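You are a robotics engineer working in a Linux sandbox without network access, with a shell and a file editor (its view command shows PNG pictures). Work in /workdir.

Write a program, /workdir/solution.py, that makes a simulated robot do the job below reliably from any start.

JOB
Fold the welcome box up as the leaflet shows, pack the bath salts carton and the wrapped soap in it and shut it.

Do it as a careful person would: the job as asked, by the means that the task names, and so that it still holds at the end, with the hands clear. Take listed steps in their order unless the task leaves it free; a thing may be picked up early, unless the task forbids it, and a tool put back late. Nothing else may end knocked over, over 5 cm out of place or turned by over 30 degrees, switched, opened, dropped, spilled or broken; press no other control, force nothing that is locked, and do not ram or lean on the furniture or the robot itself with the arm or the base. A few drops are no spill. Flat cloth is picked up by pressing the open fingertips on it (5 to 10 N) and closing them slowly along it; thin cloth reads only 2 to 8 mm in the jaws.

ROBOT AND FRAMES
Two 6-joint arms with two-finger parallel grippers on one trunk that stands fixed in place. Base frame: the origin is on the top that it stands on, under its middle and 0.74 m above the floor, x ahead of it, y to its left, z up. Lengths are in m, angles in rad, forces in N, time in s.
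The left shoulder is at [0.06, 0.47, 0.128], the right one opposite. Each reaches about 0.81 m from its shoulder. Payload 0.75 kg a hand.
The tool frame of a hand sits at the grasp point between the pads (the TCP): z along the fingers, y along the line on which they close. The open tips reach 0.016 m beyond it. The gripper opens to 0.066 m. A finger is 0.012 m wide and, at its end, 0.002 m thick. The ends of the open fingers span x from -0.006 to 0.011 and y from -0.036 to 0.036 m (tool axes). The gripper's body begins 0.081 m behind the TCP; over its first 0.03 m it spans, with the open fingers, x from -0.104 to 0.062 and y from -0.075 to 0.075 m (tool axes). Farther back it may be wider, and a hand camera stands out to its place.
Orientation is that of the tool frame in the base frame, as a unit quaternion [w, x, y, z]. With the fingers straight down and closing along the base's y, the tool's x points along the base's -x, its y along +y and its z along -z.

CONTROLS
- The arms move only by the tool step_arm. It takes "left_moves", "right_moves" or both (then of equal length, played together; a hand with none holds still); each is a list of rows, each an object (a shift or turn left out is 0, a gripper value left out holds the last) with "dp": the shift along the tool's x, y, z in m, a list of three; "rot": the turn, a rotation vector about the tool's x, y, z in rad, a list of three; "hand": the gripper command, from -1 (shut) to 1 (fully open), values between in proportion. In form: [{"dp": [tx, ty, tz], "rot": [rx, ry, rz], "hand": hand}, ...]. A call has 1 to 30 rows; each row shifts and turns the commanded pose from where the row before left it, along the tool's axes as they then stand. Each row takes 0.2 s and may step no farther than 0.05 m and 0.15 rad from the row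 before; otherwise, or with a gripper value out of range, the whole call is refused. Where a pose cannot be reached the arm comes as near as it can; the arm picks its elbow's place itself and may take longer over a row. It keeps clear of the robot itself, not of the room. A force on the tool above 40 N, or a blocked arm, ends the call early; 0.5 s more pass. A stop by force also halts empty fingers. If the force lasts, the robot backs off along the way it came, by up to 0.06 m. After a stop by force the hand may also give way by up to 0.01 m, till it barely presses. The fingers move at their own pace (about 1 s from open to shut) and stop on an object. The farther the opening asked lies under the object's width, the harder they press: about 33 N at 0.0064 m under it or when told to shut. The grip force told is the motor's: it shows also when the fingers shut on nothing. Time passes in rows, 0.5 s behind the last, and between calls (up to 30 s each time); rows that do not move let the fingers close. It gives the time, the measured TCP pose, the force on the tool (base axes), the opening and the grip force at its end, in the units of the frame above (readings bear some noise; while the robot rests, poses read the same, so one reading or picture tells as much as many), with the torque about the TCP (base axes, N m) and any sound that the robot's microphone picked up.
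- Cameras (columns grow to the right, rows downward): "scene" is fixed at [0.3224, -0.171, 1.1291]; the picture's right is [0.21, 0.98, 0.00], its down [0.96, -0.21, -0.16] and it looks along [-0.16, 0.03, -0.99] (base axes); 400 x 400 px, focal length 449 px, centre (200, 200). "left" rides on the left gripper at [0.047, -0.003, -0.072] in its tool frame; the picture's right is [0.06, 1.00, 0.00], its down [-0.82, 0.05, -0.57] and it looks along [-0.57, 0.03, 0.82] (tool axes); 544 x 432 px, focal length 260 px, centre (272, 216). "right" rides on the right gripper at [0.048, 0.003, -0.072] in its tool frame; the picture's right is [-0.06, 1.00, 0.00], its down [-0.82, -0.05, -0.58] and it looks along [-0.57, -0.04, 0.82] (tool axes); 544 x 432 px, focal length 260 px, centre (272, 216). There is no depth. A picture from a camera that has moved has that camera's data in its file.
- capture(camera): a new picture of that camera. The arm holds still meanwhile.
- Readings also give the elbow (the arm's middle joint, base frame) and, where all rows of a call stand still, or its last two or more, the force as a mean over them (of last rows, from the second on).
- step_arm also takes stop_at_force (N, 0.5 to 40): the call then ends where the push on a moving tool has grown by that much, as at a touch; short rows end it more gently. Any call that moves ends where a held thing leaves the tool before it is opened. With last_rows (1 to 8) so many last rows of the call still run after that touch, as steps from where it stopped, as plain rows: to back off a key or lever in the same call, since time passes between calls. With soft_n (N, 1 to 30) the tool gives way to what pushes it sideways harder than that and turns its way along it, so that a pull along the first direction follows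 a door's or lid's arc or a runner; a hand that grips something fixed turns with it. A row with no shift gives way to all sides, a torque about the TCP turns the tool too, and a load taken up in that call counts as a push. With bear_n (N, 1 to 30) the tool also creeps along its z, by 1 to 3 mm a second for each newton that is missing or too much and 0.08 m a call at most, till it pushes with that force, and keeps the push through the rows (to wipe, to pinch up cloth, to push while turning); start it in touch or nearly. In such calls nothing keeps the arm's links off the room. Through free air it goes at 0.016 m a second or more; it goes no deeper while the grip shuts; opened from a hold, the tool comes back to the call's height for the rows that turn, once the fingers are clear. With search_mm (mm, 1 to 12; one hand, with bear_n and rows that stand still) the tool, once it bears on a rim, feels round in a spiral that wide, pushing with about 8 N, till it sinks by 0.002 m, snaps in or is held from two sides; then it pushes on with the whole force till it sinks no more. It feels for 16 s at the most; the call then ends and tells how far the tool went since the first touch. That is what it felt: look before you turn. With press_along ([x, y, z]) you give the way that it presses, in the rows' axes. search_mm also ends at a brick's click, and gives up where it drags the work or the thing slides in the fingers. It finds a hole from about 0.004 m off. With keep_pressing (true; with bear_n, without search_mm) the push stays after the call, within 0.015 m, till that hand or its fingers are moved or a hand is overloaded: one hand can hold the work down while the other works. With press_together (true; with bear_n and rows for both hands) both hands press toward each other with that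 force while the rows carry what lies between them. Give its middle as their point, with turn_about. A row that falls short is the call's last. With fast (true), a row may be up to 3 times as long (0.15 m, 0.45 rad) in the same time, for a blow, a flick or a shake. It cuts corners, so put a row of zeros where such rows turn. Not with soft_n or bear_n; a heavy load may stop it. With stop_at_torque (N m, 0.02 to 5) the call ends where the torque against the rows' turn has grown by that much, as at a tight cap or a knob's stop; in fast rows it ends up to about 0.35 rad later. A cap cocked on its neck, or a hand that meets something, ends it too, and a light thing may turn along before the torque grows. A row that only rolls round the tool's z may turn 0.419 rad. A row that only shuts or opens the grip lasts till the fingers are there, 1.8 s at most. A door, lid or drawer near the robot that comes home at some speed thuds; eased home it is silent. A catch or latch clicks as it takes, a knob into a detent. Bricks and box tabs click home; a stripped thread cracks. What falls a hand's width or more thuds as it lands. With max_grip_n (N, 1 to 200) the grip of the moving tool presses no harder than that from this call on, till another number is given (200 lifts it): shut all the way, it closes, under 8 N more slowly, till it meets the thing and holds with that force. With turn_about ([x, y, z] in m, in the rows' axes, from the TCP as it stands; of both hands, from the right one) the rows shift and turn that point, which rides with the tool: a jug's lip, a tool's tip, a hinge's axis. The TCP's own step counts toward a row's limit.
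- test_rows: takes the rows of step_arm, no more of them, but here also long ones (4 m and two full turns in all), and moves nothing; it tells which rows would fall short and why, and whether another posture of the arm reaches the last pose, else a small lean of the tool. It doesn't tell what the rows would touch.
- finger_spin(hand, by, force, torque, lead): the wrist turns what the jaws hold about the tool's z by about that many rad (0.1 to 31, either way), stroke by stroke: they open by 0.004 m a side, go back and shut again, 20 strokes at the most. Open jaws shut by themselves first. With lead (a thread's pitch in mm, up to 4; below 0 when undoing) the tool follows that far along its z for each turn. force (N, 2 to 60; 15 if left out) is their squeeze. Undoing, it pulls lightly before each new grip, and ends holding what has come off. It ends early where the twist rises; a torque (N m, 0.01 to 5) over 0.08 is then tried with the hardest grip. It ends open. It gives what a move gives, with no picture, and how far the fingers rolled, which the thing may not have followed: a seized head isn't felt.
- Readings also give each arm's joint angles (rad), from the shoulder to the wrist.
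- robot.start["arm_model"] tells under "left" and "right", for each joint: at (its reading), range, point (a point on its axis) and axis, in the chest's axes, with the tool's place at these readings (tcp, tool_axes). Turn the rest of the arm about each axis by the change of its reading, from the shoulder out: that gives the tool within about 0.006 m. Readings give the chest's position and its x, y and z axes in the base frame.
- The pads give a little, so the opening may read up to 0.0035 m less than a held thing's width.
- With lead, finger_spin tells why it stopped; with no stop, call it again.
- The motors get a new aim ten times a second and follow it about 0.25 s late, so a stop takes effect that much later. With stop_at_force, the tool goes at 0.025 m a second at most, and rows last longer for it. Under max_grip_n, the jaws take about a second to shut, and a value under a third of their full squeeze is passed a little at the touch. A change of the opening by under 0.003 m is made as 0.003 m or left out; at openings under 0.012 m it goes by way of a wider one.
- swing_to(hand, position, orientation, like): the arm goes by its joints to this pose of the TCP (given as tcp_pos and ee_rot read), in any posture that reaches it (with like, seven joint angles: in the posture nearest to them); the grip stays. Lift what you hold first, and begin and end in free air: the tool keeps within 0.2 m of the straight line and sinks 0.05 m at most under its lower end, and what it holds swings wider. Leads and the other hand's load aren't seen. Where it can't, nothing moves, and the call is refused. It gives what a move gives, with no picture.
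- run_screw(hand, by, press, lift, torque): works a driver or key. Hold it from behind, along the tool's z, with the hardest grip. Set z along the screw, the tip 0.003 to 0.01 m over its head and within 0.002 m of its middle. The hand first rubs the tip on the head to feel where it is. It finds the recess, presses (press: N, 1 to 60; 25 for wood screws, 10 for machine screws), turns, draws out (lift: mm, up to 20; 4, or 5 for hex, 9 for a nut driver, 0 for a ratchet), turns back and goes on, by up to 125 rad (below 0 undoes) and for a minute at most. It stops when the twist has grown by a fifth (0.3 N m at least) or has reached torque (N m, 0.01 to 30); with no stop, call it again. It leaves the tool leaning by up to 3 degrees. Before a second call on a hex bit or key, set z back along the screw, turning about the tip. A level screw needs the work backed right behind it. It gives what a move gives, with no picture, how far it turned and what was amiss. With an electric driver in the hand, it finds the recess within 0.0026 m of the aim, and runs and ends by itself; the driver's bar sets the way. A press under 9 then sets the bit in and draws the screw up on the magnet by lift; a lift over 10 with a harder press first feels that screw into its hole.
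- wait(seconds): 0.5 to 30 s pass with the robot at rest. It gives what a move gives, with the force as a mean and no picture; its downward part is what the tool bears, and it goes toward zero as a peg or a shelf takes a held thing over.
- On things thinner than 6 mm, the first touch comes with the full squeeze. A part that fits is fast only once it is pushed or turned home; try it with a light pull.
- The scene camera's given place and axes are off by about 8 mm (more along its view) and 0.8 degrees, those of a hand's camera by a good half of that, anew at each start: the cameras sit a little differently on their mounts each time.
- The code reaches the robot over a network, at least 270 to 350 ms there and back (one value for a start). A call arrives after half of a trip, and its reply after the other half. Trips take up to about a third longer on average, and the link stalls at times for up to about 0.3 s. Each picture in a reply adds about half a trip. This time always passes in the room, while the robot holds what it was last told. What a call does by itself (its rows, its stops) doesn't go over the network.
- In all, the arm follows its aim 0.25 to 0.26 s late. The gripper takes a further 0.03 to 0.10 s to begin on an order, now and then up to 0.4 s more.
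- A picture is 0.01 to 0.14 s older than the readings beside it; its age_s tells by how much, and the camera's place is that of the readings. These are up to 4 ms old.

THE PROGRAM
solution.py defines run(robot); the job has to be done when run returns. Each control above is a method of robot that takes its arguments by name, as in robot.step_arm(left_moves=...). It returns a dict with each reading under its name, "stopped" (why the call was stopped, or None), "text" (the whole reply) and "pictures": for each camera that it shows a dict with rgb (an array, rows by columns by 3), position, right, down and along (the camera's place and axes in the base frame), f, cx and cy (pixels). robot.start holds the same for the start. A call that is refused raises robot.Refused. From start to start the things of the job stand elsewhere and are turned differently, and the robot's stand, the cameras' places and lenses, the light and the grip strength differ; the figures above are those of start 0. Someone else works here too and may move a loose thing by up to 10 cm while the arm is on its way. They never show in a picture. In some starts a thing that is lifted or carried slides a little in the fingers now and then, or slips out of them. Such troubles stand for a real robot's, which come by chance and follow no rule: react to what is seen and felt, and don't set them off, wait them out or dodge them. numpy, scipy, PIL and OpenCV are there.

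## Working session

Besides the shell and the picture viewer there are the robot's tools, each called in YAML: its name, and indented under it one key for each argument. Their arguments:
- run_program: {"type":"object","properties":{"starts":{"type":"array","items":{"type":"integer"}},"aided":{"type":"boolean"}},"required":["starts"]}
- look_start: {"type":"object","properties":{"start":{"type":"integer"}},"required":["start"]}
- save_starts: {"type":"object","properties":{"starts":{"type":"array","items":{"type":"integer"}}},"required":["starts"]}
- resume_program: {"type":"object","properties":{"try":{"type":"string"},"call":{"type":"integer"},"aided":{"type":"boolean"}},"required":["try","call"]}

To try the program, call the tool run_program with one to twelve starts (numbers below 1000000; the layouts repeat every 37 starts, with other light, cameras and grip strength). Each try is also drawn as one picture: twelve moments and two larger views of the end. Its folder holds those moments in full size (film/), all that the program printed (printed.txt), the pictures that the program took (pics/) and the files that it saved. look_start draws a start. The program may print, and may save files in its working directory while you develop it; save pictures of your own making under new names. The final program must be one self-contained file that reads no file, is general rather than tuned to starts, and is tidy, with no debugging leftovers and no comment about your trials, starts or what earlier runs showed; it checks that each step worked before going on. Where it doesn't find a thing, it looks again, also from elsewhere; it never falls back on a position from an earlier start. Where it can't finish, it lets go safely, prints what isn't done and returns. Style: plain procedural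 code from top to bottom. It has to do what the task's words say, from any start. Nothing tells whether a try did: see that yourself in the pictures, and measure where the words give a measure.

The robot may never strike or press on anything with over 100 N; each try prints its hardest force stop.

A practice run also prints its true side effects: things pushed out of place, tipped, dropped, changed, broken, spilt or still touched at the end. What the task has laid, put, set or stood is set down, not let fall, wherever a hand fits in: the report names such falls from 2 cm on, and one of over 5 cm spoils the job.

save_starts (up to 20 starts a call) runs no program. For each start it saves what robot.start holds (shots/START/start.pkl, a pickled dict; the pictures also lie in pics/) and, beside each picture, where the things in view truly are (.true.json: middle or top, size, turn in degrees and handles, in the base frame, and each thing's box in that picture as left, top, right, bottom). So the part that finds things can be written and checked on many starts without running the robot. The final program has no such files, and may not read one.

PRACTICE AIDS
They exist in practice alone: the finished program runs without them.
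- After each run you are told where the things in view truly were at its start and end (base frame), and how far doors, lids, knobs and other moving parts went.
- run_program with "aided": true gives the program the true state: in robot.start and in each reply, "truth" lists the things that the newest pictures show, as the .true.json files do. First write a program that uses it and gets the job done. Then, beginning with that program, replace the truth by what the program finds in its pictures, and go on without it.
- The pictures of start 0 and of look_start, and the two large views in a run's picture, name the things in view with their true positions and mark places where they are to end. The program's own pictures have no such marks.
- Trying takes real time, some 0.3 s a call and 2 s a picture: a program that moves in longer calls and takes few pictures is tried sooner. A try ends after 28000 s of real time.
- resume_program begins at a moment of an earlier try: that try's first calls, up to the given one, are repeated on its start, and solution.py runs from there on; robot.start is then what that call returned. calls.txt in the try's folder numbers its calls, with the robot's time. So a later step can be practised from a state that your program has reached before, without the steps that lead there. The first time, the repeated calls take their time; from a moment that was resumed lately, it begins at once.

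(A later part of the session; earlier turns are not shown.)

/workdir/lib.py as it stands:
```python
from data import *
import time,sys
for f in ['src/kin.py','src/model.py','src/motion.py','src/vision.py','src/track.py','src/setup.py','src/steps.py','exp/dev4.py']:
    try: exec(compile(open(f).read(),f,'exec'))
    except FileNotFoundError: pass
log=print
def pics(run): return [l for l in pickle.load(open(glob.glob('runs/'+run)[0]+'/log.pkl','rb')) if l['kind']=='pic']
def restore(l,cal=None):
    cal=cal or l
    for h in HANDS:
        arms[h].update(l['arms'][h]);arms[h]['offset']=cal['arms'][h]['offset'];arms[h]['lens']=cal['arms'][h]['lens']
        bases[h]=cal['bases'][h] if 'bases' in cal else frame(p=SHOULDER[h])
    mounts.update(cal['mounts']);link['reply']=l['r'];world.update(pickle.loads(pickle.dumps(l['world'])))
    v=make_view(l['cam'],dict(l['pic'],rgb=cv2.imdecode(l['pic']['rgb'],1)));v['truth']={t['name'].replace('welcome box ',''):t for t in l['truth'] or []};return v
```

```bash
cd /workdir && cat src/vision.py src/track.py
```

```text
# ---------------------------------------------------------------- pictures

MIDDLE = (0.15, 0.0)
wood_tones = {}


def camera_pose(picture):
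    U, _, V = np.linalg.svd(np.c_[picture["right"], picture["down"], picture["along"]])
    return frame(U @ V, picture["position"])


def nudge(values):
    return frame(rot(values[:3]), values[3:])


def project(view, points):
    local = (points - view["T"][:3, 3]) @ view["T"][:3, :3]
    return np.clip(view["centre"] + view["f"] * local[..., :2] / np.maximum(local[..., 2:], 1e-4), -9000, 9000)


def sample(image, pixels):
    rows = pixels.reshape(-1, pixels.shape[-2], 2).astype(np.float32)
    return cv2.remap(image, rows, None, cv2.INTER_LINEAR).reshape(pixels.shape[:-1] + image.shape[2:])


def blur(image, sigma):
    return cv2.GaussianBlur(image.astype(np.float32), (0, 0), sigma)


def slopes(image):
    return cv2.Sobel(image, cv2.CV_32F, 1, 0) / 8, cv2.Sobel(image, cv2.CV_32F, 0, 1) / 8


def clear_of_robot(view):
    """1 where the picture shows nothing of the robot itself, else 0."""
    hidden = np.zeros(view["rgb"].shape[:2], np.uint8)
    round_parts = [POST * [1, 1, 1, 0.9]]
    for hand in HANDS:
        blocks = hand_blocks(felt_gap(hand))[len(BODY) * (hand == view["camera"]):]
        for corners in apply(true_pose(hand), block_corners(blocks)).reshape(-1, 8, 3):
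            if hand == view["camera"] or apply(inv(view["T"]), corners)[:, 2].min() > 0.01:
                cv2.fillConvexPoly(hidden, cv2.convexHull(project(view, corners).astype(np.int32)), 1)
        if hand != view["camera"]:
            round_parts.append(link_balls(hand, arms[hand]["aim"]))
    for ball in np.concatenate(round_parts):
        depth = apply(inv(view["T"]), ball[:3])[2]
        if depth > 0.08:
            cv2.circle(hidden, project(view, ball[:3]).astype(int).tolist(), int(view["f"] * ball[3] / depth), 1, -1)
    return 1 - cv2.dilate(hidden, np.ones((5, 5))).astype(np.float32)


def lens_pose(view):
    camera = view["camera"]
    if camera in HANDS:
        return forward(camera, view["joints"] + arms[camera]["offset"]) @ arms[camera]["lens"] @ mounts[camera]
    return view["given"] @ mounts[camera]


def make_view(camera, picture):
    view = {"camera": camera, "rgb": picture["rgb"], "f": picture["f"], "given": camera_pose(picture),
            "centre": np.array([picture["cx"], picture["cy"]]) - 0.5}
    if camera in HANDS:
        view["joints"] = unchain(shifted(view["given"], *-SHOULDER[camera]) @ inv(arms[camera]["lens"]), arms[camera]["aim"])
    view["T"] = lens_pose(view)
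    view["clear"] = clear_of_robot(view)
    return view


def take_view(camera):
    return make_view(camera, link["robot"].capture(camera=camera)["pictures"][camera])


def take_views():
    return [take_view(camera) for camera in mounts]


def plane(centre, half, cell):
    """A square grid of points at table height."""
    steps = np.arange(-half, half, cell)
    return np.dstack(np.meshgrid(centre[0] + steps, centre[1] + steps, 0.0, indexing="ij"))


CELL = 0.005
TABLE = plane(MIDDLE, 0.75, CELL)


def from_map(table_map, points):
    return sample(table_map, (points - TABLE[0, 0])[..., 1::-1] / CELL)


def inland(points):
    """How far from the table's free edge."""
    return (points[..., 0] - world["edge"]) * np.cos(world["facing"])


def colours(view):
    """Which pixels show what, judged by their tint and brightness against the wooden top."""
    if "colours" not in view:
        r, g, b = np.log(blur(view["rgb"], 0.7) + 2).transpose(2, 0, 1)
        tone = np.dstack([r - g, g - b, g])
        if view["camera"] not in wood_tones:
            pixels = project(view, plane(MIDDLE, 0.45, 0.008))
            seen = sample(tone, pixels)[sample(view["clear"], pixels) > 0.99]
            wood_tones[view["camera"]] = np.median(seen[seen[:, 0] > np.percentile(seen[:, 0], 95) - 0.12], 0)
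        red, yellow, light = (tone - wood_tones[view["camera"]]).transpose(2, 0, 1)
        masks = {"anything": 1,
                 "wood": (red - 0.45 * yellow > -0.05) & (abs(yellow) < 0.25),
                 "card": (abs(red + 0.21) < 0.1) & (abs(yellow + 0.22) < 0.16) & (light > 0.45),
                 "paper": (red < -0.12) & (yellow < 0) & (light > 0.5),
                 SALTS: (red - 0.45 * yellow > -0.06) & (yellow < -0.42) & (light > -1.2),
                 SOAP: (yellow - 2 * red > 0.7) & (red < -0.2) & (light > -1.5)}
        view["colours"] = {name: mask * view["clear"] for name, mask in masks.items()}
    return view["colours"]


def share(views, colour, points):
    """How much of the views that see each point show this colour there."""
    pixels = [project(view, points) for view in views]
    seen = sum(sample(view["clear"], at) for view, at in zip(views, pixels))
    return sum(sample(colours(view)[colour], at) for view, at in zip(views, pixels)) / np.maximum(seen, 1)


def on_table(x, y, yaw):
    return frame(rz(yaw), (x, y, 0))


def yaw_of(T):
    return np.arctan2(T[1, 0], T[0, 0])


def flat_pose(T):
    return np.array([*T[:2, 3], yaw_of(T)])


def placed(poses, points):
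    """The points as they lie at each of the poses (x, y, yaw)."""
    c, s = np.cos(poses[:, 2:]), np.sin(poses[:, 2:])
    x, y, z = points.T
    return np.dstack([poses[:, :1] + c * x - s * y, poses[:, 1:2] + s * x + c * y, z + 0 * c])


def search(score, centre, half, step, rounds):
    """The best of a grid of values round a centre, and of ever finer grids round that."""
    best, half, step = np.array([centre, half, step], float)
    for _ in range(rounds):
        axes = [c + s * np.arange(-round(h / s), round(h / s) + 1) for c, h, s in zip(best, half, step)]
        grid = np.stack(np.meshgrid(*axes), -1).reshape(-1, len(best))
        scores = np.concatenate([score(part) for part in np.array_split(grid, len(grid) // 1000 + 1)])
        best, half, step = grid[scores.argmax()], np.minimum(half, step), step / 2
    return best, scores.max()


# ---------------------------------------------------------------- finding things on the table

def on_blank(points):
    return np.any([inside(panel["outline"], points) for panel in PANELS.values()], 0)


OUTWARD = np.cross(EDGES["along"], EZ)
FREE_EDGE = ~EDGES["creased"] & ~np.any([inside(panel["outline"], EDGES["place"] + 0.003 * OUTWARD) & (EDGES["panel"] != k)
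                                         for k, panel in enumerate(PANELS.values())], 0)


def find_blank(views, centre, half):
    """Where the flat blank's shape best covers card and leaves out wood."""
    border = (EDGES["place"] + 0.014 * OUTWARD)[::8]
    border = border[~on_blank(border)]
    within = (EDGES["place"] - 0.014 * OUTWARD)[FREE_EDGE][::7]
    card = blur(share(views, "card", TABLE) - share(views, "wood", TABLE), 1.5)
    weights = np.r_[np.full(len(within), 0.5 / len(within)), np.full(len(border), -0.5 / len(border))]

    def score(poses):
        return from_map(card, placed(poses, np.r_[within, border])) @ weights

    pose, fit = search(score, centre, half, (0.016, 0.016, 0.1), 4)
    return on_table(*pose), fit


def leaflet_points(across, up):
    """Points on the face of the standing leaflet, from the middle of its foot."""
    return np.array([(0.1 * v, 0.21 * u, 0.28 * v) for u in across for v in up])


def find_leaflet(views, facing):
    face = leaflet_points(np.linspace(-0.95, 0.95, 11), (0.025, 0.25, 0.5, 0.75, 0.97))
    beside = np.r_[leaflet_points((-1.06, 1.06), np.linspace(0.05, 0.95, 7)), leaflet_points(np.linspace(-1, 1, 9), [1.05])]
    before = leaflet_points(np.linspace(-1, 1, 13), [0]) - 0.012 * EX

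    def score(poses):
        return ((share(views, "paper", placed(poses, face)) - share(views, "wood", placed(poses, face))).mean(1)
                - 0.7 * share(views, "paper", placed(poses, beside)).mean(1)
                + 0.5 * share(views, "wood", placed(poses, before)).mean(1))

    pose, _ = search(score, (MIDDLE[0] + 0.33 * np.cos(facing), 0, facing), (0.2, 0.42, 0.35), (0.02, 0.03, 0.117), 4)
    return on_table(*pose)


def find_table_edge(views, facing):
    """The x of the table's free edge."""
    band = np.array([(x, y, 0) for x in (0.002, 0.006, 0.012, 0.02) for y in np.arange(-0.35, 0.36, 0.01)])

    def score(poses):
        return (share(views, "wood", placed(poses, band)) - share(views, "wood", placed(poses, -band))).mean(1)

    pose, fit = search(score, (MIDDLE[0] - 0.3 * np.cos(facing), 0, facing), (0.25, 0, 0), (0.004, 1, 1), 3)
    if fit < 0.1:
        raise Trouble("the table's edge is not in sight")
    return pose[0]


def item_map(view, colour):
    """For each pixel: whether it shows this colour or the ground, and whether neither robot nor raised card hides it."""
    clear, masks = view["clear"].copy(), colours(view)
    for name, F in panel_frames(world["angles"]).items():
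        corners = apply(world["box"] @ F, np.pad(PANELS[name]["outline"], ((0, 0), (0, 1))))
        if corners[:, 2].max() > 0.02:
            cv2.fillPoly(clear, [project(view, np.maximum(corners, (-np.inf, -np.inf, 0.02))).astype(np.int32)], 0)
    return np.dstack([(masks[colour] - np.maximum(masks["wood"], masks["card"])) * clear, clear])


def find_block(views, colour, size, near, reach, barred=None):
    """The pose of a block of this colour and size within reach of a pose, and how well it fits, up to 1."""
    rim = np.array([(u, v) for u in np.linspace(-1, 1, 5) for v in np.linspace(-1, 1, 4) if 1 in (abs(u), abs(v))])
    rings = np.array([(*spot, z) for offset in (-0.007, -0.002, 0.002, 0.007) for z in (-size[2] / 2, size[2] / 2)
                      for spot in rim * (size[:2] / 2 + offset)])
    maps = [item_map(view, colour) for view in views]

    def score(poses):
        points = apply(near, placed(poses, rings))
        sums = sum(sample(image, project(view, points)) for view, image in zip(views, maps))
        shown = (sums[..., 0] / np.maximum(sums[..., 1], 1)).reshape(len(poses), 4, 2, -1)
        inner, outer = shown[:, :2].mean((1, 2, 3)), shown[:, 2:].min(2).mean((1, 2))
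        allowed = barred is None or np.linalg.norm(points.mean(1) - barred, axis=1) > 0.05
        return np.minimum(inner, (inner - outer) / 2) * allowed

    pose, fit = search(score, (0, 0, 0), (reach, reach, 1.4), (0.014, 0.014, 0.47), 5)
    return near @ on_table(*pose), fit


# ---------------------------------------------------------------- calibrating on the flat blank

def twist(T):
    return np.r_[rotvec(T[:3, :3]), T[:3, 3]]


def normals_in(view, points, along):
    pixels = project(view, points)
    run = project(view, points + 1e-4 * along) - pixels
    return pixels, run[..., ::-1] * [-1, 1] / (np.linalg.norm(run, axis=-1, keepdims=True) + 1e-12)


def fit_outline(view, box):
    """The camera's pose over the flat blank, from its outline, and a weight that tells how sure it is."""
    rgb = blur(view["rgb"], 0.8)
    grey = rgb[..., 1:].mean(2)
    bright, slope = np.percentile(grey, 97), np.dstack(slopes(grey))
    robot = (rgb[..., 0] < 0.5 * bright) & (rgb[..., 0] < 1.3 * rgb[..., 2] + 4)
    robot = cv2.dilate(cv2.morphologyEx(robot.astype(np.uint8), cv2.MORPH_OPEN, np.ones((7, 7))), np.ones((9, 9)))
    usable = np.pad(1 - robot[3:-3, 3:-3], 3).astype(np.float32)
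    points, along = EDGES["place"][FREE_EDGE] + EZ * CARD / 2, EDGES["along"][FREE_EDGE]
    first = inv(box) @ view["T"]
    view = dict(view, T=first)
    stay = np.diag([0.06 ** -2] * 3 + [0.02 ** -2] * 3)
    for reach in (14, 14, 10, 7, 5, 3, 3, 2, 2)[4 * (view["camera"] == "scene"):]:
        pixels, normal = normals_in(view, points, along)
        steps, rows = np.arange(-reach, reach + 0.1, 0.5), np.arange(len(points))
        across = pixels[:, None] + normal[:, None] * steps[:, None]
        drop, free = -(sample(slope, across) * normal[:, None]).sum(2), sample(usable, across)
        peak = (drop * free * np.exp(-0.5 * (steps / reach) ** 2)).argmax(1).clip(1, len(steps) - 2)
        for _ in range(2):
            peak = (peak - 1 + drop[rows[:, None], peak[:, None] + [-1, 0, 1]].argmax(1)).clip(1, len(steps) - 2)
        a, b, c = (drop[rows, peak + k] for k in (-1, 0, 1))
        good = (b > 0.025 * bright) & (free[rows, peak] > 0.99) & (b >= np.maximum(a, c))
        miss = (steps[peak] + 0.25 * (a - c) / np.minimum(a - 2 * b + c, -1e-6))[good]
        local, normal = apply(inv(view["T"]), points[good]), normal[good]
        pull = view["f"] / local[:, 2:] * np.c_[normal, -(normal * local[:, :2]).sum(1) / local[:, 2]]
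        J, change = np.c_[np.cross(pull, local), -pull], np.zeros(6)
        for _ in range(4):
            weighted = J.T / (2 + 2 * ((miss - J @ change) / (0.3 * reach)) ** 2) ** 2
            change = np.linalg.solve(weighted @ J + stay, weighted @ miss + stay @ twist(inv(view["T"]) @ first))
        view["T"] = view["T"] @ nudge(change)
    doubt = np.linalg.inv(weighted @ J + np.eye(6)) + np.diag([0.001 ** 2] * 3 + [0.00025 ** 2] * 3)
    return view["T"], np.linalg.cholesky(np.linalg.inv(doubt)).T * ((abs(miss - J @ change) < 0.7).sum() > 70)


def calibrate(views, fits):
    """Find the joints' offsets, the arms' and cameras' mounts and the blank's place; gives each view's misfit."""
    box = world["box"]
    motors = {hand: arms[hand]["aim"] - arms[hand]["offset"] for hand in HANDS}
    spread = np.ravel([[0.04] * 6] * 2 + [[0.005, 0.005, 0.001, 0.004, 0.004, 0.001]] * 2 + [[0.008] * 3 + [0.005] * 3] * 2
                      + [[0.015] * 3 + [0.012] * 3, [0.05] * 6])

    def misfits(values):
        values = values.reshape(-1, 6)
        for hand, offset, base in zip(HANDS, values, values[2:]):
            arms[hand].update(offset=offset, aim=motors[hand] + offset)
            bases[hand] = frame(p=SHOULDER[hand]) @ nudge(base)
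        mounts.update(zip(list(mounts), map(nudge, values[4:])))
        world["box"] = box @ on_table(*values[7, :3])
        for view in views:
            view["T"] = lens_pose(view)
        return np.array([weight @ twist(inv(world["box"] @ T) @ view["T"]) for view, (T, weight) in zip(views, fits)])

    values, trust = 0 * spread, np.ones((len(views), 1))
    for scale in (300, 100, 30, 10, 5, 5, 5):
        miss = misfits(values)
        J = np.array([((misfits(values + 1e-6 * step) - miss) * trust).ravel() / 1e-6 for step in np.eye(len(values))])
        values = values - np.linalg.solve(J @ J.T + np.diag(spread ** -2), J @ (miss * trust).ravel() + values / spread ** 2)
        sizes = np.linalg.norm(misfits(values), axis=1)
        trust = 1 / np.hypot(1, sizes[:, None] / scale)
    return np.where([weight.any() for _, weight in fits], sizes, np.inf)


def viewpoints(hand, count):
    """Postures, as unlike as can be, from which the hand's camera sees the blank."""
    random, found = np.random.default_rng(1), []
    things, card = surroundings(hand), box_points(world["box"], world["angles"])[::5]
    for _ in range(500):
        target = apply(world["box"], random.uniform((-0.09, -0.03, 0), (0.09, 0.12, 0)))
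        z = unit([*random.uniform(-1.2, 1.2, 2), -1])
        T = tool_pose(target - z * random.uniform(0.13, 0.3), z, random.normal(size=3)) @ frame(ry(0.15))
        found += [Q[0] for Q, room in joint_paths(hand, [T])
                  if room > 0.1 and abs(Q[0, [0, 3]]).max() < 1.7 and clearance(hand, Q[0], FULL_GAP, things, card) > 0.058]
    if len(found) < count:
        raise Trouble("no room to look at the blank")
    chosen = [min(found, key=lambda q: abs(q - REST[hand]).sum())]
    while len(chosen) < count:
        scale = np.array([2, 2, 2, 1, 1.5, 0.6])
        chosen.append(found[cdist(found * scale, chosen * scale).min(1).argmax()])
    return chosen[:1] + sorted(chosen[1:], key=lambda q: q[5])


# ---------------------------------------------------------------- following the box as it is folded

def make_sheet():
    """Which panel lies at each millimetre of the flat blank."""
    sheet = np.full((600, 600), -1, np.int16)
    for k, panel in enumerate(PANELS.values()):
        cv2.fillPoly(sheet, [np.round(panel["outline"] * 1000 + 300).astype(np.int32)], k)
    return sheet


SHEET = make_sheet()
MARKS = {key: values[::2] for key, values in EDGES.items()}


def in_sight(eye, points, frames):
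    """Which points no panel hides."""
    ends = (points - frames[:, None, :3, 3]) @ frames[:, :3, :3]
    rays = (eye - frames[:, None, :3, 3]) @ frames[:, :3, :3] - ends
    part = (CARD / 2 - ends[..., 2]) / (rays[..., 2] + 1e-12)
    x, y = ((1000 * (ends[..., k] + part * rays[..., k]) + 300.5).clip(0, 599).astype(int) for k in (0, 1))
    return ~((SHEET[y, x] == np.arange(len(frames))[:, None]) & (part > 0.001) & (part < 1)).any(0)


def edge_map(view, width):
    """For each pixel: the direction and strength of the edge there, whether it shows wood, and whether it counts."""
    if ("edges", width) not in view:
        gx, gy = slopes(np.log(blur(view["rgb"], 0.8) + 20))
        power = (gx * gx + gy * gy).mean(2)
        field = np.dstack([(gx * gx - gy * gy).mean(2), 2 * (gx * gy).mean(2)]) / (blur(power, 2) + 0.02 ** 2)[..., None]
        sigma = np.hypot(0.7, width * view["f"] / np.linalg.norm(view["T"][:3, 3] - world["box"][:3, 3]))
        field = blur(field * view["clear"][..., None], sigma) * np.hypot(1, sigma) / 2
        field /= np.maximum(np.linalg.norm(field, axis=2, keepdims=True), 1)
        wood = cv2.erode(colours(view)["wood"].astype(np.float32), np.ones((3, 3)))
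        view["edges", width] = np.dstack([field, blur(wood, sigma), view["clear"]]).astype(np.float32)
    return view["edges", width]


def evidence(views, box, angles, width):
    """For each mark on the box's edges: how much the views show of it, and how much they should."""
    frames = box @ np.array(list(panel_frames(angles).values()))
    own = frames[MARKS["panel"], :3]
    points = np.einsum("nij,nj->ni", own[..., :3], MARKS["place"]) + own[..., 3]
    along = np.einsum("nij,nj->ni", own[..., :3], MARKS["along"])
    within = points + 0.006 * np.cross(own[..., 2], along)
    shown, due = 0, 0
    for view in views:
        pixels, ahead, inner = project(view, np.array([points, points + 0.001 * along, within]))
        (a, b, _, clear), (_, _, wood, _) = sample(edge_map(view, width), np.array([pixels, inner])).transpose(0, 2, 1)
        u, v = (ahead - pixels).T
        length = np.hypot(u, v) + 1e-9
        weight = np.minimum(length, 0.8) * clear * in_sight(view["T"][:3, 3], points, frames) * (1 - 0.6 * MARKS["creased"])
        shown = shown + weight * (a * (v * v - u * u) - 2 * b * u * v) / length ** 2 - 0.4 * wood
        due = due + weight
    return shown, due


def agreement(views, width=0.0007):
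    shown, due = evidence(views, world["box"], world["angles"], width)
    return shown.sum() / (due.sum() + 10)


def fit_box(views, doubts):
    """Fit the box's place and its folds to the views; `doubts` tells by how many degrees each fold may be off."""
    box, guess = world["box"], np.array([0, 0, 0] + [world["angles"][name] for name in doubts])
    spread = np.array([0.012, 0.012, 0.09] + list(doubts.values()))
    grain = np.array([0.0015, 0.0015, 0.011] + [1.2 if name in ("back", "lid") else 2.5 for name in doubts])
    moves = [(step, doubt / size) for step, doubt, size in zip(np.diag(grain), spread, grain)]
    moves += [(grain * ([0, way, 1] + [0] * len(doubts)), 4) for way in (1, -1)]
    for parent, child, ratio in (("back", "lid", -1.4), ("lid", "tuck", -2)):
        if parent in doubts:
            moves.append((np.array([0, 0, 0] + [2 * {parent: 1, child: ratio}.get(name, 0) for name in doubts]), 6))

    def state(values):
        return box @ on_table(*values[:3]), dict(world["angles"], **dict(zip(doubts, values[3:])))

    def score(values, width):
        if not (-45 < values.min() and values.max() < 140):
            return -np.inf
        shown, due = evidence(views, *state(values), width)
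        return (shown - 0.15 * due).sum() - np.log1p((2 * (values - guess) / spread) ** 2).sum()

    values = guess
    for width, stride, most in ((0.003, 2, 30), (0.0015, 1, 60), (0.0007, 0.5, 3), (0.0007, 0.2, 2)):
        for step, reach in moves:
            count = min(round(reach / stride), most)
            values = max((values + k * stride * step for k in range(-count, count + 1)), key=lambda v: score(v, width))
    world["box"], world["angles"] = state(values)


def seek_box(views):
    """Find the box, folded as it was, farther from where it was."""
    points = box_points(np.eye(4), world["angles"])[::9]

    def score(poses):
        places = apply(world["box"], placed(poses, points))
        free = (inland(places) > 0) & (from_map(world["room"], places)[..., 1] > 0)
        return ((share(views[-1:], "anything", places) - 2 * share(views[-1:], "wood", places)) * free).mean(1)

    def edge_score(poses):
        return [evidence(views, world["box"] @ on_table(*pose), world["angles"], 0.003)[0].sum() for pose in poses]

    found = [search(score, (0, 0, turn), (0.15, 0.15, 0), (0.015, 0.015, 1), 2)[0] for turn in np.arange(-0.9, 0.91, 0.06)]
    found = [search(edge_score, pose, (0.021, 0.021, 0), (0.007, 0.007, 1), 1) for pose in found]
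    world["box"] = world["box"] @ on_table(*max(found, key=lambda pair: pair[1])[0])
```

```bash
cd /workdir && cat src/model.py exp/dev4.py lg.sh mv.py; ./lg.sh 060 200 | cut -c1-220 | awk '/start13/,0' | head -90
```

```text
# ---------------------------------------------------------------- the box
# Box frame: origin under the middle of the floor, x along its length, y toward the lid, z up.

CARD = 0.0016
SALTS, SOAP = "bath salts carton", "wrapped soap"
ITEMS = {SALTS: np.array([0.085, 0.05, 0.017]), SOAP: np.array([0.075, 0.048, 0.018])}


def make_panels():
    """Each panel: name, parent, a point and the axis of its crease, its outline on the flat blank."""
    def mirrored(half):
        return half + [(-x, y) for x, y in half[::-1]]
    notch = [(10.5 * np.sin(a), -112.8 + 10.5 * np.cos(a)) for a in np.radians([12, 38, 64, 90])]
    corner = [(52 + 22 * np.cos(a), 252 + 22 * np.sin(a)) for a in np.radians([0, 22, 45, 68, 90])]
    ear = [(83.3, 58.2), (131.5, 58.2), (135.4, 62.2), (135.4, 95.7), (110.3, 109.9), (83.3, 111.5)]
    wing = [(77.5, 115.4), (85, 116.8), (95, 121.4), (105, 130.3), (115, 143.5), (126.7, 162), (126.7, 201.3),
            (77.5, 218.2)]
    table = [("floor", None, (0, 0), EX, mirrored([(85.7, -56), (85.7, 56)])),
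             ("front", "floor", (0, -56), -EX, mirrored(notch + [(83.3, -112.8), (83.3, -56)])),
             ("back", "floor", (0, 56), EX, mirrored([(83.3, 56), (83.3, 112.8)])),
             ("lid", "back", (0, 112.8), EX, mirrored([(77.5, 112.8), (77.5, 222.6)])),
             ("tuck", "lid", (0, 222.6), EX, mirrored([(74, 222.6)] + corner))]
    for s, side in ((1, "+"), (-1, "-")):
        for name, parent, x, outline in (
                ("front ear", "front", 83.3, [(x, -y) for x, y in ear[::-1]]),
                ("back ear", "back", 83.3, ear),
                ("wing", "lid", 77.5, wing),
                ("outer", "floor", 85.7, [(85.7, -56.8), (142.8, -56.8), (142.8, 56.8), (85.7, 56.8)]),
                ("rim", "outer" + side, 142.8, [(142.8, -54), (147.6, -54), (147.6, 54), (142.8, 54)]),
                ("inner", "rim" + side, 147.6, [(147.6, -53.5), (203.3, -51), (203.3, 51), (147.6, 53.5)])):
            table.append((name + side, parent, (s * x, 0), -s * EY, [(s * x, y) for x, y in outline[::s]]))
    return {name: {"parent": parent, "pivot": np.array([x / 1000, y / 1000, CARD / 2]), "axis": axis,
                   "outline": np.array(outline) / 1000} for name, parent, (x, y), axis, outline in table}


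def inside(outline, points):
    a, b = outline, np.roll(outline, -1, 0)
    x, y = points[:, :1], points[:, 1:2]
    crossed = (a[:, 1] > y) != (b[:, 1] > y)
    at = a[:, 0] + (y - a[:, 1]) * (b[:, 0] - a[:, 0]) / (b[:, 1] - a[:, 1] + 1e-12)
    return (crossed & (x < at)).sum(1) % 2 == 1


def make_edges():
    """Points along the panels' outlines and the floor's slots: panel, place, direction, cut or creased."""
    loops = [(k, panel["outline"]) for k, panel in enumerate(PANELS.values())]
    slot = np.array([(-1.8, -12), (-1.8, 12), (1.8, 12), (1.8, -12)])
    slots = [(0, (slot + (x, y)) / 1000) for x in (-81.3, 81.3) for y in (-29.7, 29.7)]
    rows = []
    for k, outline in loops + slots:
        for a, b in zip(outline, np.roll(outline, -1, 0)):
            count = max(1, round(np.linalg.norm(b - a) / 0.004))
            rows += [(k, *(a + (b - a) * (i + 0.5) / count), CARD / 2, *unit(b - a), 0) for i in range(count)]
    rows = np.array(rows)
    panel, place, along = rows[:, 0].astype(int), rows[:, 1:4], rows[:, 4:]
    beyond = place + 0.0004 * np.cross(along, EZ)
    creased = np.any([inside(outline, beyond) & (panel != k) for k, outline in loops], 0)
    return {"panel": panel, "place": place, "along": along, "creased": creased}


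def make_surface(name):
    grid = np.mgrid[-0.21:0.21:0.014, -0.119:0.28:0.014].reshape(2, -1).T
    grid = grid[inside(PANELS[name]["outline"], grid)]
    return np.r_[np.c_[grid, np.full(len(grid), CARD / 2)], EDGES["place"][EDGES["panel"] == NAMES.index(name)][::2]]


PANELS = make_panels()
NAMES = list(PANELS)
EDGES = make_edges()
SURFACE = {name: make_surface(name) for name in NAMES}


def panel_frames(angles):
    """Where each panel is carried from its place on the flat blank, for fold angles in degrees."""
    frames = {"floor": np.eye(4)}
    for name in NAMES[1:]:
        panel = PANELS[name]
        frames[name] = frames[panel["parent"]] @ turn_about(panel["pivot"], panel["axis"], np.radians(angles.get(name, 0)))
    return frames


# ================= dev harness
import builtins,pickle,time,traceback,sys
np.set_printoptions(precision=3,suppress=True,linewidth=200,legacy='1.25')
LOG=[];D={'n':0,'truth':{},'pics':0}
def log(*a):
    with open('log.txt','a') as f: builtins.print(D['n'],*a,file=f)
TN={'front':'front wall','back':'back wall','lid':'lid','tuck':'tuck flap'}
for s_,n_ in (('+','right'),('-','left')):
    TN.update({'front ear'+s_:n_+' front ear','back ear'+s_:n_+' back ear','wing'+s_:n_+' lid wing','outer'+s_:n_+' outer wall','rim'+s_:n_+' wall top','inner'+s_:n_+' inner wall'})
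def note(r):
    for t in r.get('truth',[]) or []: D['truth'][t['name'].replace('welcome box ','')]=dict(t,n=D['n'])
def snapshot(): return pickle.loads(pickle.dumps({'world':world,'arms':arms,'mounts':mounts,'bases':bases}))
class Proxy:
    def __init__(s,robot): s.r=robot;s.Refused=robot.Refused;s.start=robot.start;note(robot.start)
    def __getattr__(s,name):
        def call(**kw):
            try: r=getattr(s.r,name)(**kw)
            except s.Refused as e: D['n']+=1;log('REFUSED',name,str(e)[:100]);raise
            D['n']+=1
            if name=='capture':
                note(r);cam=kw['camera'];pic=r['pictures'][cam];D['pics']+=1
                LOG.append({'kind':'pic','tag':D.get('tag',''),'n':D['n'],'cam':cam,'pic':dict(pic,rgb=cv2.imencode('.jpg',pic['rgb'],[1,96,cv2.IMWRITE_JPEG_SAMPLING_FACTOR,cv2.IMWRITE_JPEG_SAMPLING_FACTOR_444])[1].ravel()),'truth':r.get('truth'),'r':{k:v for k,v in link['reply'].items() if k not in('pictures','truth')},**snapshot()})
            else:
                extra=[l for l in r['text'].split('\n') if not l.startswith(('left_','right_','chest','time','left joints','right joints','stops so far'))]
                if extra: log('  !',[e[:90] for e in extra])
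                for h in HANDS:
                    if (h+'_moves' in kw or kw.get('hand')==h) and np.linalg.norm(np.array(r[h+'_contact_force'])+arms[h]['push'])>14: log('  FORCE',h,r[h+'_contact_force'])
                LOG.append({'kind':'move','n':D['n'],'name':name,'r':{k:v for k,v in r.items() if k not in('pictures','truth','text')},'aim':{h:arms[h].get('aim') for h in HANDS}})
            return r
        return call
def where(): return ' '.join(f.name for f in traceback.extract_tb(sys.exc_info()[2]))+' '+repr(sys.exc_info()[1])
SH=lambda k:k.replace('front ear','fe').replace('back ear','be').replace('outer','o').replace('inner','i').replace('rim','r').replace('wing','w').replace('front','F').replace('back','B').replace('lid','L').replace('tuck','T')
def true_box():
    b=D['truth'].get('welcome box');return None if b is None else on_table(*b['centre'][:2],np.radians(b['yaw']))
def report(views,worked=()):
    B=true_box();a=world['angles'];s='  look %.2f (%.0f,%.0f,%.0f)'%(agreement(views),*world['box'][:2,3]*1000,np.degrees(yaw_of(world['box'])))
    if B is not None and 'OFF' in D:
        E=inv(D['OFF']@B)@world['box'];s+=' err(%.0f,%.0f,%.0f)'%(*E[:2,3]*1000,np.degrees(yaw_of(E)))
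    for k in NAMES[1:]:
        t=D['truth'].get(TN[k]);fresh=t is not None and t['n']>=D['n']-3
        if k in worked or abs(a[k]-D.get('last',{}).get(k,0))>4 or fresh and abs(t['now']-a[k])>4: s+=' %s=%.0f'%(SH(k),a[k])+('/%.0f'%t['now'] if fresh else '')
    D['last']=dict(a);log(s)
STOP=lambda s,tries:tries[s[0]]>=(7 if "up" in s[0] else 3)
STATE=None
def instrument():
    global look,next_step,print,get_ready
    _look=look;_next=next_step;_ready=get_ready
    def look(worked=(),*a,**k):
        v=_look(worked,*a,**k);report(v,worked);return v
    def next_step(tries):
        LOG.append({'kind':'step','n':D['n'],'tries':dict(tries),'wood':dict(wood_tones),'OFF':D.get('OFF'),**snapshot()})
        s=_next(tries);D['tag']=s[0] if s else 'end';LOG[-1]['tag']=D['tag']
        log('#%d'%(sum(l['kind']=='step' for l in LOG)-1),D['tag'],*[x for x in (s or [])[3:] if isinstance(x,str)],'t=%.0f cpu=%.0f p%d'%(link['reply']['time'],time.process_time(),D['pics']))
        if s and (STOP(s,tries)): raise KeyboardInterrupt
        return s
    def print(*a): builtins.print(*a);log('  PRINT',*a,where()[:-len(repr(sys.exc_info()[1]))] if sys.exc_info()[0] else '')
    def get_ready():
        _ready();B=true_box()
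        if B is not None: D['OFF']=world['box']@inv(B)
        log('ready',flat_pose(world['box']),'edge %.3f'%world['edge'],{k[0]:flat_pose(v) for k,v in world['items'].items()})
def run(robot):
    open('log.txt','w').close();robot=Proxy(robot);instrument()
    try:
        if STATE:
            import base64,zlib
            S=pickle.loads(zlib.decompress(base64.b64decode(STATE)));link.update(robot=robot,reply=robot.start);D['n']=S['n']
            if S['OFF'] is not None: D['OFF']=S['OFF']
            world.update(S['world']);mounts.update(S['mounts']);bases.update(S['bases']);wood_tones.update(S['wood'])
            for h in HANDS: arms[h].update(S['arms'][h])
            act('wait',seconds=0.5)
            main(Counter(S['tries']))
        else:
            raise_arms(robot);get_ready();main(Counter())
    except KeyboardInterrupt: log('stopped')
    except Exception: log(traceback.format_exc()[-700:])
    finally: pickle.dump(LOG,open('log.pkl','wb'))
def main(tries): do_job(tries)
#!/bin/bash
# lg.sh RUNPREFIX [lines]
r=${1:-$(ls runs | tail -1 | cut -c1-3)}; for d in runs/$r*; do echo "== $d"; cut -c1-220 $d/log.txt | tail -${2:-80}; done
# mv.py RUN a b : tip places (box frame), forces for calls a..b
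exec(open('lib.py').read())
L=pickle.load(open(glob.glob('runs/'+sys.argv[1]+'*')[0]+'/log.pkl','rb'));a,b=int(sys.argv[2]),int(sys.argv[3]);prev={}
for l in L:
    if 'world' in l and l['n']<=b: S=l;bases.update(l['bases'])
    if l['kind']=='move':
        if a<=l['n']<=b:
            s=''
            for h in HANDS:
                if h in prev and np.allclose(prev[h][0],l['aim'][h]) and abs(prev[h][1]-l['r'][h+'_finger_gap'])<5e-4 and np.linalg.norm(prev[h][2]-l['r'][h+'_contact_force'])<4: continue
                link['reply']=l['r'];arms[h]['offset']=S['arms'][h]['offset'];B=inv(S['world']['box']);T=B@true_pose(h);A=B@forward(h,l['aim'][h])
                s+=' %s tip(%.0f,%.0f,%.0f) e(%.0f,%.0f,%.0f) F(%.0f,%.0f,%.0f) g%.1f/%.0f'%(h[0],*apply(T,TIP)*1e3,*(apply(T,TIP)-apply(A,TIP))*1e3,*B[:3,:3]@l['r'][h+'_contact_force'],l['r'][h+'_finger_gap']*1e3,l['r'][h+'_grasp_force'])
            print(l['n'],'%.0f'%l['r']['time'],l['name'][:2],s)
        prev={h:(l['aim'][h],l['r'][h+'_finger_gap'],np.array(l['r'][h+'_contact_force'])) for h in HANDS}
== runs/060_start13
61 ready [0.167 0.02  0.955] edge 0.333 {'b': array([ 0.217, -0.202, -0.558]), 'w': array([ 0.105, -0.208, -0.529])}
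61 #0 front wall up t=94 cpu=9 p19
80   look 0.54 (167,20,55) err(-0,-0,-0) F=0/0
80 #1 front wall up t=125 cpu=14 p24
98   look 0.54 (167,20,55) err(-0,-0,0) F=1/0
98 #2 front wall up t=154 cpu=18 p29
121   look 0.56 (299,6,55) err(1,1,0) F=1/0
121 #3 front wall up t=187 cpu=21 p34
141   look 0.57 (311,2,54) err(2,1,1) F=1/0
141 #4 front wall up t=215 cpu=25 p39
157   look 0.57 (310,5,54) err(1,1,0) F=56/55
157 #5 back wall up t=247 cpu=28 p44
173   look 0.57 (330,9,54) err(1,1,0) F=56/55 B=-0
173 #6 back wall up t=277 cpu=33 p49
209   look 0.55 (328,10,54) err(1,2,0) F=58/57 B=38 L=7
209 #7 back wall up t=349 cpu=37 p54
245   look 0.55 (327,10,55) err(1,2,-0) F=57/56 B=37
245 #8 back wall up t=419 cpu=41 p59
282   look 0.55 (326,11,55) err(1,1,0) F=58/57 B=37
282 #9 back wall up t=491 cpu=45 p64
318   look 0.57 (324,11,56) err(1,1,-0) F=58 B=64
318 #10 box between the arms t=562 cpu=49 p69
334   look 0.51 (261,-0,91) err(1,-1,1)
334 #11 front left t=590 cpu=54 p74
370   look 0.54 (261,-0,91) err(1,-1,1) F=89/90 fe+=-11/-10 fe-=-10/-10
370 #12 front ear+ left t=645 cpu=56 p79
402   look 0.54 (261,-1,91) err(2,-1,1) fe+=82/83
402 #13 back ear+ left t=699 cpu=59 p84
429   look 0.56 (264,-4,89) err(1,0,1) be+=88/88
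429 #14 front ear- right t=747 cpu=61 p89
461   look 0.56 (265,-3,90) err(1,-0,-0) r+=-4/1 fe-=84/84
461 #15 back ear- right t=802 cpu=64 p94
489   look 0.58 (266,-3,90) err(1,-1,0) r+=-5/1 be-=89/88
489 #16 side wall+ left t=850 cpu=67 p99
559   look 0.59 (266,-0,92) err(2,0,0) B=70 L=-15 fe+=88/87 o+=52/50 r+=12/36 i+=91/68 o-=9/3 r-=-6/1
559 #17 side wall+ left t=955 cpu=70 p104
617   look 0.59 (268,1,92) err(2,-0,0) o+=50/49 r+=20/38 i+=90/73 o-=8/3 r-=-5/1
617 #18 side wall+ left t=1037 cpu=73 p109
660   FORCE left [0.1, 0.6, 31.7]
661   FORCE left [-0.4, 0.8, 36.3]
675   look 0.59 (271,3,92) err(2,-1,0) o+=51/50 r+=25/35 i+=85/76 o-=8/3 r-=-4/0
675 #19 side wall+ left t=1119 cpu=76 p114
675 stopped
== runs/060_start2
53 ready [ 0.057 -0.204 -1.002] edge -0.080 {'b': array([ 0.198,  0.106, -0.94 ]), 'w': array([0.36 , 0.079, 0.235])}
53 #0 front wall up t=77 cpu=9 p19
71   look 0.49 (56,-203,-57) err(-0,0,-0) F=2/0
71 #1 front wall up t=108 cpu=16 p24
89   look 0.50 (57,-203,-57) err(-0,1,-0) F=2/0 L=6/-0
89 #2 front wall up t=141 cpu=23 p29
108   look 0.50 (-35,-194,-61) err(-0,2,0) F=2/0 L=5/-0
108 #3 front wall up t=171 cpu=28 p34
127   look 0.51 (-51,-192,-62) err(-1,1,-0) F=2/0 L=5/-0
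127 #4 front wall up t=199 cpu=33 p39
128 REFUSED swing_to it found no way there; nothing moved
131 REFUSED swing_to it found no way there; nothing moved
132   ! ['right hand out of reach, approached as far as the arm can: row 14 (row 14: joint 5 at its ']
132   PRINT front wall up: out of reach do_job raise_front pinch approach travel swing move 
133 REFUSED swing_to it found no way there; nothing moved
134   ! ['right hand out of reach, approached as far as the arm can: row 3 (row 3: joint 5 at its en']
139   look 0.50 (-51,-192,-62) err(-1,1,-0) F=4 B=-5/0 L=6/-0 w+=6/0
139 #5 front wall up t=223 cpu=38 p42
160   look 0.53 (-49,-191,-62) err(-1,1,-1) F=55/56 B=-4/-0 L=6/0
160 #6 back wall up t=265 cpu=41 p47
183   look 0.53 (83,-144,-116) err(0,0,-1) F=54/55 B=-1/-0 L=1 r+=6/-0
183 #7 back wall up t=309 cpu=45 p52
221   look 0.51 (81,-144,-116) err(0,0,-0) F=58/58 B=66 r+=4/-0
221 #8 box between the arms t=388 cpu=52 p57
224 REFUSED swing_to it found no way there; nothing moved
247   look 0.47 (190,1,-90) err(-0,1,0)
247 #9 front left t=438 cpu=57 p62
283   look 0.50 (190,-1,-90) err(-0,-0,0) F=93/91 fe+=-16/-14 fe-=-14/-14
283 #10 front ear- left t=495 cpu=61 p67
301   FORCE left [-1.3, 13.4, 5.5]
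315   look 0.50 (190,-2,-91) err(0,-0,-0) fe-=82/82
315 #11 back ear- left t=551 cpu=65 p72
343   look 0.52 (190,-3,-91) err(-1,0,-0) r+=5/1 be-=86/85
343 #12 front ear+ right t=602 cpu=70 p77
360   FORCE right [-2.5, -15.3, 9.0]
374   look 0.51 (190,-2,-91) err(-0,0,-0) fe+=80/82 r+=5/1
374 #13 back ear+ right t=658 cpu=74 p82
402   look 0.53 (190,-2,-91) err(-0,0,-0) be+=84/85
402 #14 side wall- left t=710 cpu=77 p87
438   ! ['stopped in row 2 (left hand): the held thing left the tool; the commanded pose is now the ']
440   ! ['stopped in row 1 (left hand): the held thing left the tool; the commanded pose is now the ']
443   ! ['stopped in row 1 (left hand): the held thing left the tool; the commanded pose is now the ']
446   ! ['heard: click, click']
464   look 0.55 (208,1,-98) err(0,-0,-0) B=88 L=-12 r+=-2/1 fe-=90/90 o-=90/90 r-=90/88 i-=90/92
464 #15 box between the arms t=812 cpu=80 p92
```

```bash
cd /workdir && python3 mv.py 060_start13 174 205; echo; python3 mv.py 060_start13 283 313
```

```text
174 284 sw  l tip(139,238,329) e(0,-1,-1) F(1,-3,2) g66.1/0
175 286 st  r tip(-148,-85,214) e(-1,-1,-1) F(1,-0,-0) g34.7/0
176 287 sw  r tip(-62,-104,70) e(-0,-1,0) F(-3,0,0) g34.7/0
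179 290 st  r tip(-45,-76,32) e(0,1,1) F(-1,-0,2) g34.7/0
180 291 st  r tip(-45,-76,30) e(0,1,-1) F(-3,0,1) g1.0/33
181 295 st  r tip(-45,-57,38) e(-0,-1,0) F(3,-1,-1) g1.0/33
182 297 st  l tip(139,239,328) e(1,0,-2) F(0,-2,2) g1.4/0
183 299 sw  l tip(79,150,200) e(1,0,-1) F(0,-1,1) g1.4/0
184 300 sw  l tip(56,130,52) e(0,0,0) F(0,-0,1) g1.4/0
185 302 st  l tip(55,129,11) e(-1,-0,0) F(-1,-1,1) g1.4/0
186 304 st  l tip(56,130,7) e(-0,1,1) F(-0,-0,1) g1.4/0
187 305 st  l tip(56,131,6) e(-0,2,1) F(0,-1,2) g1.4/0
188 306 st  l tip(56,131,4) e(-0,2,-0) F(0,1,2) g1.4/0
189 307 st  l tip(56,131,4) e(-0,2,0) F(1,0,3) g1.4/0
190 308 st  l tip(56,131,3) e(-0,2,1) F(2,1,4) g1.4/0
191 309 st  l tip(56,131,3) e(-0,2,1) F(3,5,14) g1.0/0
192 314 st  r tip(-44,75,150) e(1,-0,2) F(-5,-3,1) g1.0/33
193 316 st  l tip(77,144,46) e(-1,2,-0) F(-1,-1,-2) g1.4/0
194 317 st  l tip(102,154,94) e(0,-2,0) F(-0,0,-2) g1.4/0
195 319 st  l tip(103,153,97) e(1,-3,3) F(-0,-2,-1) g65.5/0
196 321 sw  l tip(107,172,216) e(1,-0,-0) F(-0,0,-1) g65.5/0
197 322 sw  l tip(139,238,329) e(0,0,-1) F(0,1,-1) g65.5/0
198 325 st  r tip(-44,159,106) e(1,-1,1) F(-5,-4,0) g1.0/33
199 328 wa 
200 335 st  r tip(-45,-55,39) e(0,1,1) F(1,-0,1) g1.0/33
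201 341 st  r tip(-44,-73,33) e(1,1,-0) F(-2,1,0) g1.0/34
202 342 st  r tip(-44,-73,34) e(1,1,0) F(-2,1,0) g32.2/0
203 344 st  r tip(-64,-97,78) e(0,1,-2) F(0,-0,-1) g32.2/0
204 346 sw  l tip(171,2,216) e(1,2,1) F(-0,5,-2) g65.5/0
205 347 st  r tip(-63,-98,79) e(1,0,0) F(3,-1,-2) g66.1/0

283 498 sw  l tip(145,231,329) e(0,-1,-1) F(-0,-2,2) g66.1/0
284 500 st  r tip(-150,-86,213) e(-2,-0,-2) F(3,-0,1) g35.0/0
285 502 sw  r tip(-62,-101,72) e(-0,-1,-0) F(-3,2,0) g35.0/0
288 504 st  r tip(-45,-75,32) e(0,0,-0) F(-3,1,-0) g35.0/0
289 506 st  r tip(-44,-75,31) e(1,0,-1) F(-3,1,2) g1.0/33
290 508 st  r tip(-46,-55,36) e(-1,1,-1) F(4,-0,1) g1.0/33
291 510 st  l tip(145,232,328) e(1,0,-1) F(1,-2,1) g1.8/0
292 512 sw  l tip(80,147,200) e(0,1,-0) F(-0,0,1) g1.8/0
293 514 sw  l tip(56,130,52) e(0,1,-0) F(1,-1,1) g1.4/0
294 515 st  l tip(56,129,11) e(-0,-0,-1) F(-1,-0,2) g1.4/0
295 516 st  l tip(55,130,6) e(-1,0,-0) F(-1,-1,2) g1.4/0
296 518 st  l tip(55,130,5) e(-1,1,-0) F(0,-1,2) g1.4/0
297 519 st  l tip(55,130,5) e(-1,1,0) F(-0,-1,4) g1.4/0
298 520 st  l tip(55,130,4) e(-1,1,1) F(-0,-0,4) g1.4/0
299 521 st  l tip(55,130,3) e(-1,1,1) F(1,1,6) g1.4/0
300 522 st  l tip(55,130,3) e(-1,1,1) F(2,2,10) g1.0/0
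301 527 st  r tip(-45,74,149) e(-0,-2,1) F(-4,-1,1) g1.0/33
302 529 st  l tip(77,143,45) e(-0,2,-0) F(-1,-3,-1) g1.8/0
303 530 st  l tip(101,156,94) e(-0,1,0) F(-0,1,-2) g1.8/0
304 532 st  l tip(102,156,95) e(0,0,2) F(-0,-2,-2) g66.1/0
305 534 sw  l tip(109,168,216) e(0,-0,0) F(0,-1,-1) g66.1/0
306 536 sw  l tip(145,231,330) e(0,-0,0) F(-1,1,-2) g66.1/0
307 538 st  r tip(-45,162,107) e(0,2,3) F(-4,-3,0) g1.0/33
308 541 wa 
309 548 st  r tip(-46,-56,39) e(-1,0,1) F(0,-0,3) g1.0/32
310 554 st  r tip(-44,-73,34) e(1,0,1) F(-3,1,0) g1.0/33
311 555 st  r tip(-43,-73,35) e(2,0,1) F(-3,1,1) g32.2/0
312 557 st  r tip(-63,-98,78) e(1,0,-1) F(1,1,-3) g32.2/0
313 559 sw  l tip(170,0,215) e(-0,0,0) F(-0,5,-2) g66.1/0
```

```bash
cd /workdir && python3 mv.py 060_start13 489 555
```

```text
490 856 st  r tip(-149,-85,215) e(-1,-2,0) F(-1,1,0) g35.0/0
491 858 sw  r tip(-111,-32,150) e(-1,-0,-1) F(0,1,0) g35.0/0
492 860 sw  r tip(-86,27,88) e(-1,-1,-1) F(-1,0,0) g35.0/0
495 862 st  r tip(-84,40,40) e(0,0,-1) F(1,1,2) g35.0/0
496 864 st  r tip(-83,41,39) e(1,1,-2) F(1,-1,5) g0.7/33
497 866 st  r tip(-83,22,28) e(-0,-2,-1) F(-2,3,1) g0.7/33
498 867 st  r tip(-83,22,28) e(0,-2,-1) F(-3,4,10) g0.7/33
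499 869 st  l tip(146,-86,215) e(-0,-1,0) F(0,1,0) g2.4/0
500 870 sw  l tip(53,-8,178) e(-0,2,-1) F(1,-0,2) g2.4/0 r tip(-83,22,28) e(0,-2,-1) F(-1,1,8) g0.7/33
501 874 st  l tip(30,101,135) e(0,-3,-0) F(-3,-3,0) g2.1/0 r tip(-83,22,28) e(0,-2,-1) F(-1,1,13) g0.7/33
502 877 wa 
503 880 st  l tip(32,42,151) e(2,-0,1) F(2,2,-0) g2.4/0
504 881 st  l tip(56,17,192) e(1,-0,1) F(-0,-1,-2) g2.4/0
505 883 st  r tip(-91,22,28) e(-0,-2,-1) F(4,-4,6) g0.7/33
506 885 sw  l tip(236,-13,50) e(-0,0,0) F(-1,-3,-2) g2.4/0
507 887 st  l tip(170,-14,11) e(1,-1,0) F(3,1,1) g2.1/0
508 889 st  r tip(-85,21,28) e(-1,-2,-1) F(-4,2,11) g0.7/33
509 890 st  l tip(162,-12,32) e(1,1,0) F(0,0,-2) g2.1/0
510 892 st  l tip(148,-13,52) e(2,-0,-0) F(0,-1,-3) g2.1/0
511 894 st  l tip(128,-15,69) e(1,-2,0) F(0,-0,-3) g2.1/0
512 895 st  l tip(107,-14,82) e(1,-1,0) F(2,2,0) g2.1/0
513 897 st  l tip(102,-14,86) e(1,-1,2) F(2,3,-1) g28.3/0
514 898 st  l tip(105,-14,89) e(1,-1,1) F(3,2,-0) g54.6/0
515 900 st  l tip(94,-15,86) e(3,-2,0) F(3,1,-1) g54.6/0
516 901 st  l tip(81,-15,79) e(2,-2,0) F(4,2,-0) g54.6/0
517 902 st  l tip(73,-16,65) e(1,-3,-0) F(4,2,-1) g57.4/0
518 904 st  l tip(70,-16,51) e(1,-3,-0) F(4,2,2) g57.4/0
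519 905 st  l tip(66,-16,40) e(-0,-3,0) F(6,2,3) g53.6/0
520 906 st  l tip(68,-17,30) e(1,-4,2) F(5,2,3) g46.5/1
521 907 st  l tip(74,-18,21) e(2,-5,2) F(4,0,2) g31.8/1
522 909 st  l tip(79,-17,18) e(1,-4,1) F(4,2,2) g22.0/1
523 910 st  l tip(83,-18,17) e(2,-5,-0) F(-5,-3,-1) g13.6/1
524 911 st  l tip(85,-16,19) e(2,-3,-1) F(-4,-4,-1) g9.5/1
525 913 st  l tip(87,-16,21) e(3,-3,-1) F(-4,-3,-0) g5.9/7
526 915 st  l tip(87,-17,13) e(3,-4,5) F(5,0,12) g6.3/8
527 916 st  l tip(87,-17,12) e(-0,-0,-1) F(-5,-4,-0) g5.9/7
528 918 st  l tip(87,-16,13) e(1,1,0) F(-4,-3,-1) g39.9/0
529 919 st  l tip(84,-20,33) e(-2,1,0) F(0,-1,-2) g39.9/0
530 920 st  l tip(87,-30,87) e(0,1,0) F(-0,-1,-2) g39.9/0
531 922 st  l tip(88,-31,91) e(1,-0,4) F(-4,-2,-0) g0.0/26
532 923 sw  l tip(83,-5,89) e(-1,1,0) F(-4,-3,-1) g0.0/26
533 924 st  l tip(83,1,69) e(-0,1,1) F(0,-0,2) g0.0/26
534 926 st  l tip(82,1,62) e(-1,1,-1) F(-1,1,2) g0.0/25
535 927 st  l tip(83,1,61) e(-1,1,-1) F(-0,0,2) g0.0/26
536 928 st  l tip(82,1,60) e(-1,1,-1) F(1,-1,2) g0.0/26
537 929 st  l tip(82,1,60) e(-1,1,-0) F(-0,-0,2) g0.0/26
538 930 st  l tip(82,1,59) e(-1,1,0) F(-2,-2,6) g0.0/26
539 931 st  l tip(82,1,59) e(-1,1,0) F(-1,-2,12) g0.0/26
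540 932 st 
541 933 st  l tip(82,1,59) e(-1,1,0) F(-2,-2,17) g0.0/25
542 934 st  l tip(82,1,59) e(-1,1,0) F(-2,-2,22) g0.0/26
543 935 st  l tip(82,1,59) e(-1,1,0) F(1,-0,25) g0.0/25
544 936 st 
545 937 st  l tip(83,1,59) e(-1,1,0) F(-1,-1,34) g0.0/26
546 939 st  l tip(83,1,62) e(-0,1,-1) F(-0,-1,-2) g0.0/26
547 940 st  l tip(86,-12,117) e(3,-1,0) F(-0,-0,-2) g0.0/26
548 942 st  r tip(-83,22,28) e(0,-2,-1) F(-2,2,-0) g0.7/33
549 943 st  r tip(-83,22,28) e(0,-1,-1) F(0,-1,0) g31.8/0
550 944 st  r tip(-85,-13,69) e(-2,-0,-1) F(-3,3,0) g31.8/0
551 946 st  l tip(86,-13,120) e(3,-2,3) F(-1,-0,-1) g66.1/0
552 948 sw  l tip(114,-50,164) e(0,0,-1) F(-3,-4,0) g66.1/0
553 950 sw  l tip(148,-85,214) e(0,0,-1) F(-2,-3,0) g66.1/0
554 952 st  r tip(-85,-14,69) e(-1,-1,-1) F(-2,3,1) g65.8/0
555 954 sw  r tip(-110,-55,142) e(-1,-0,-0) F(5,-4,1) g65.8/0
```

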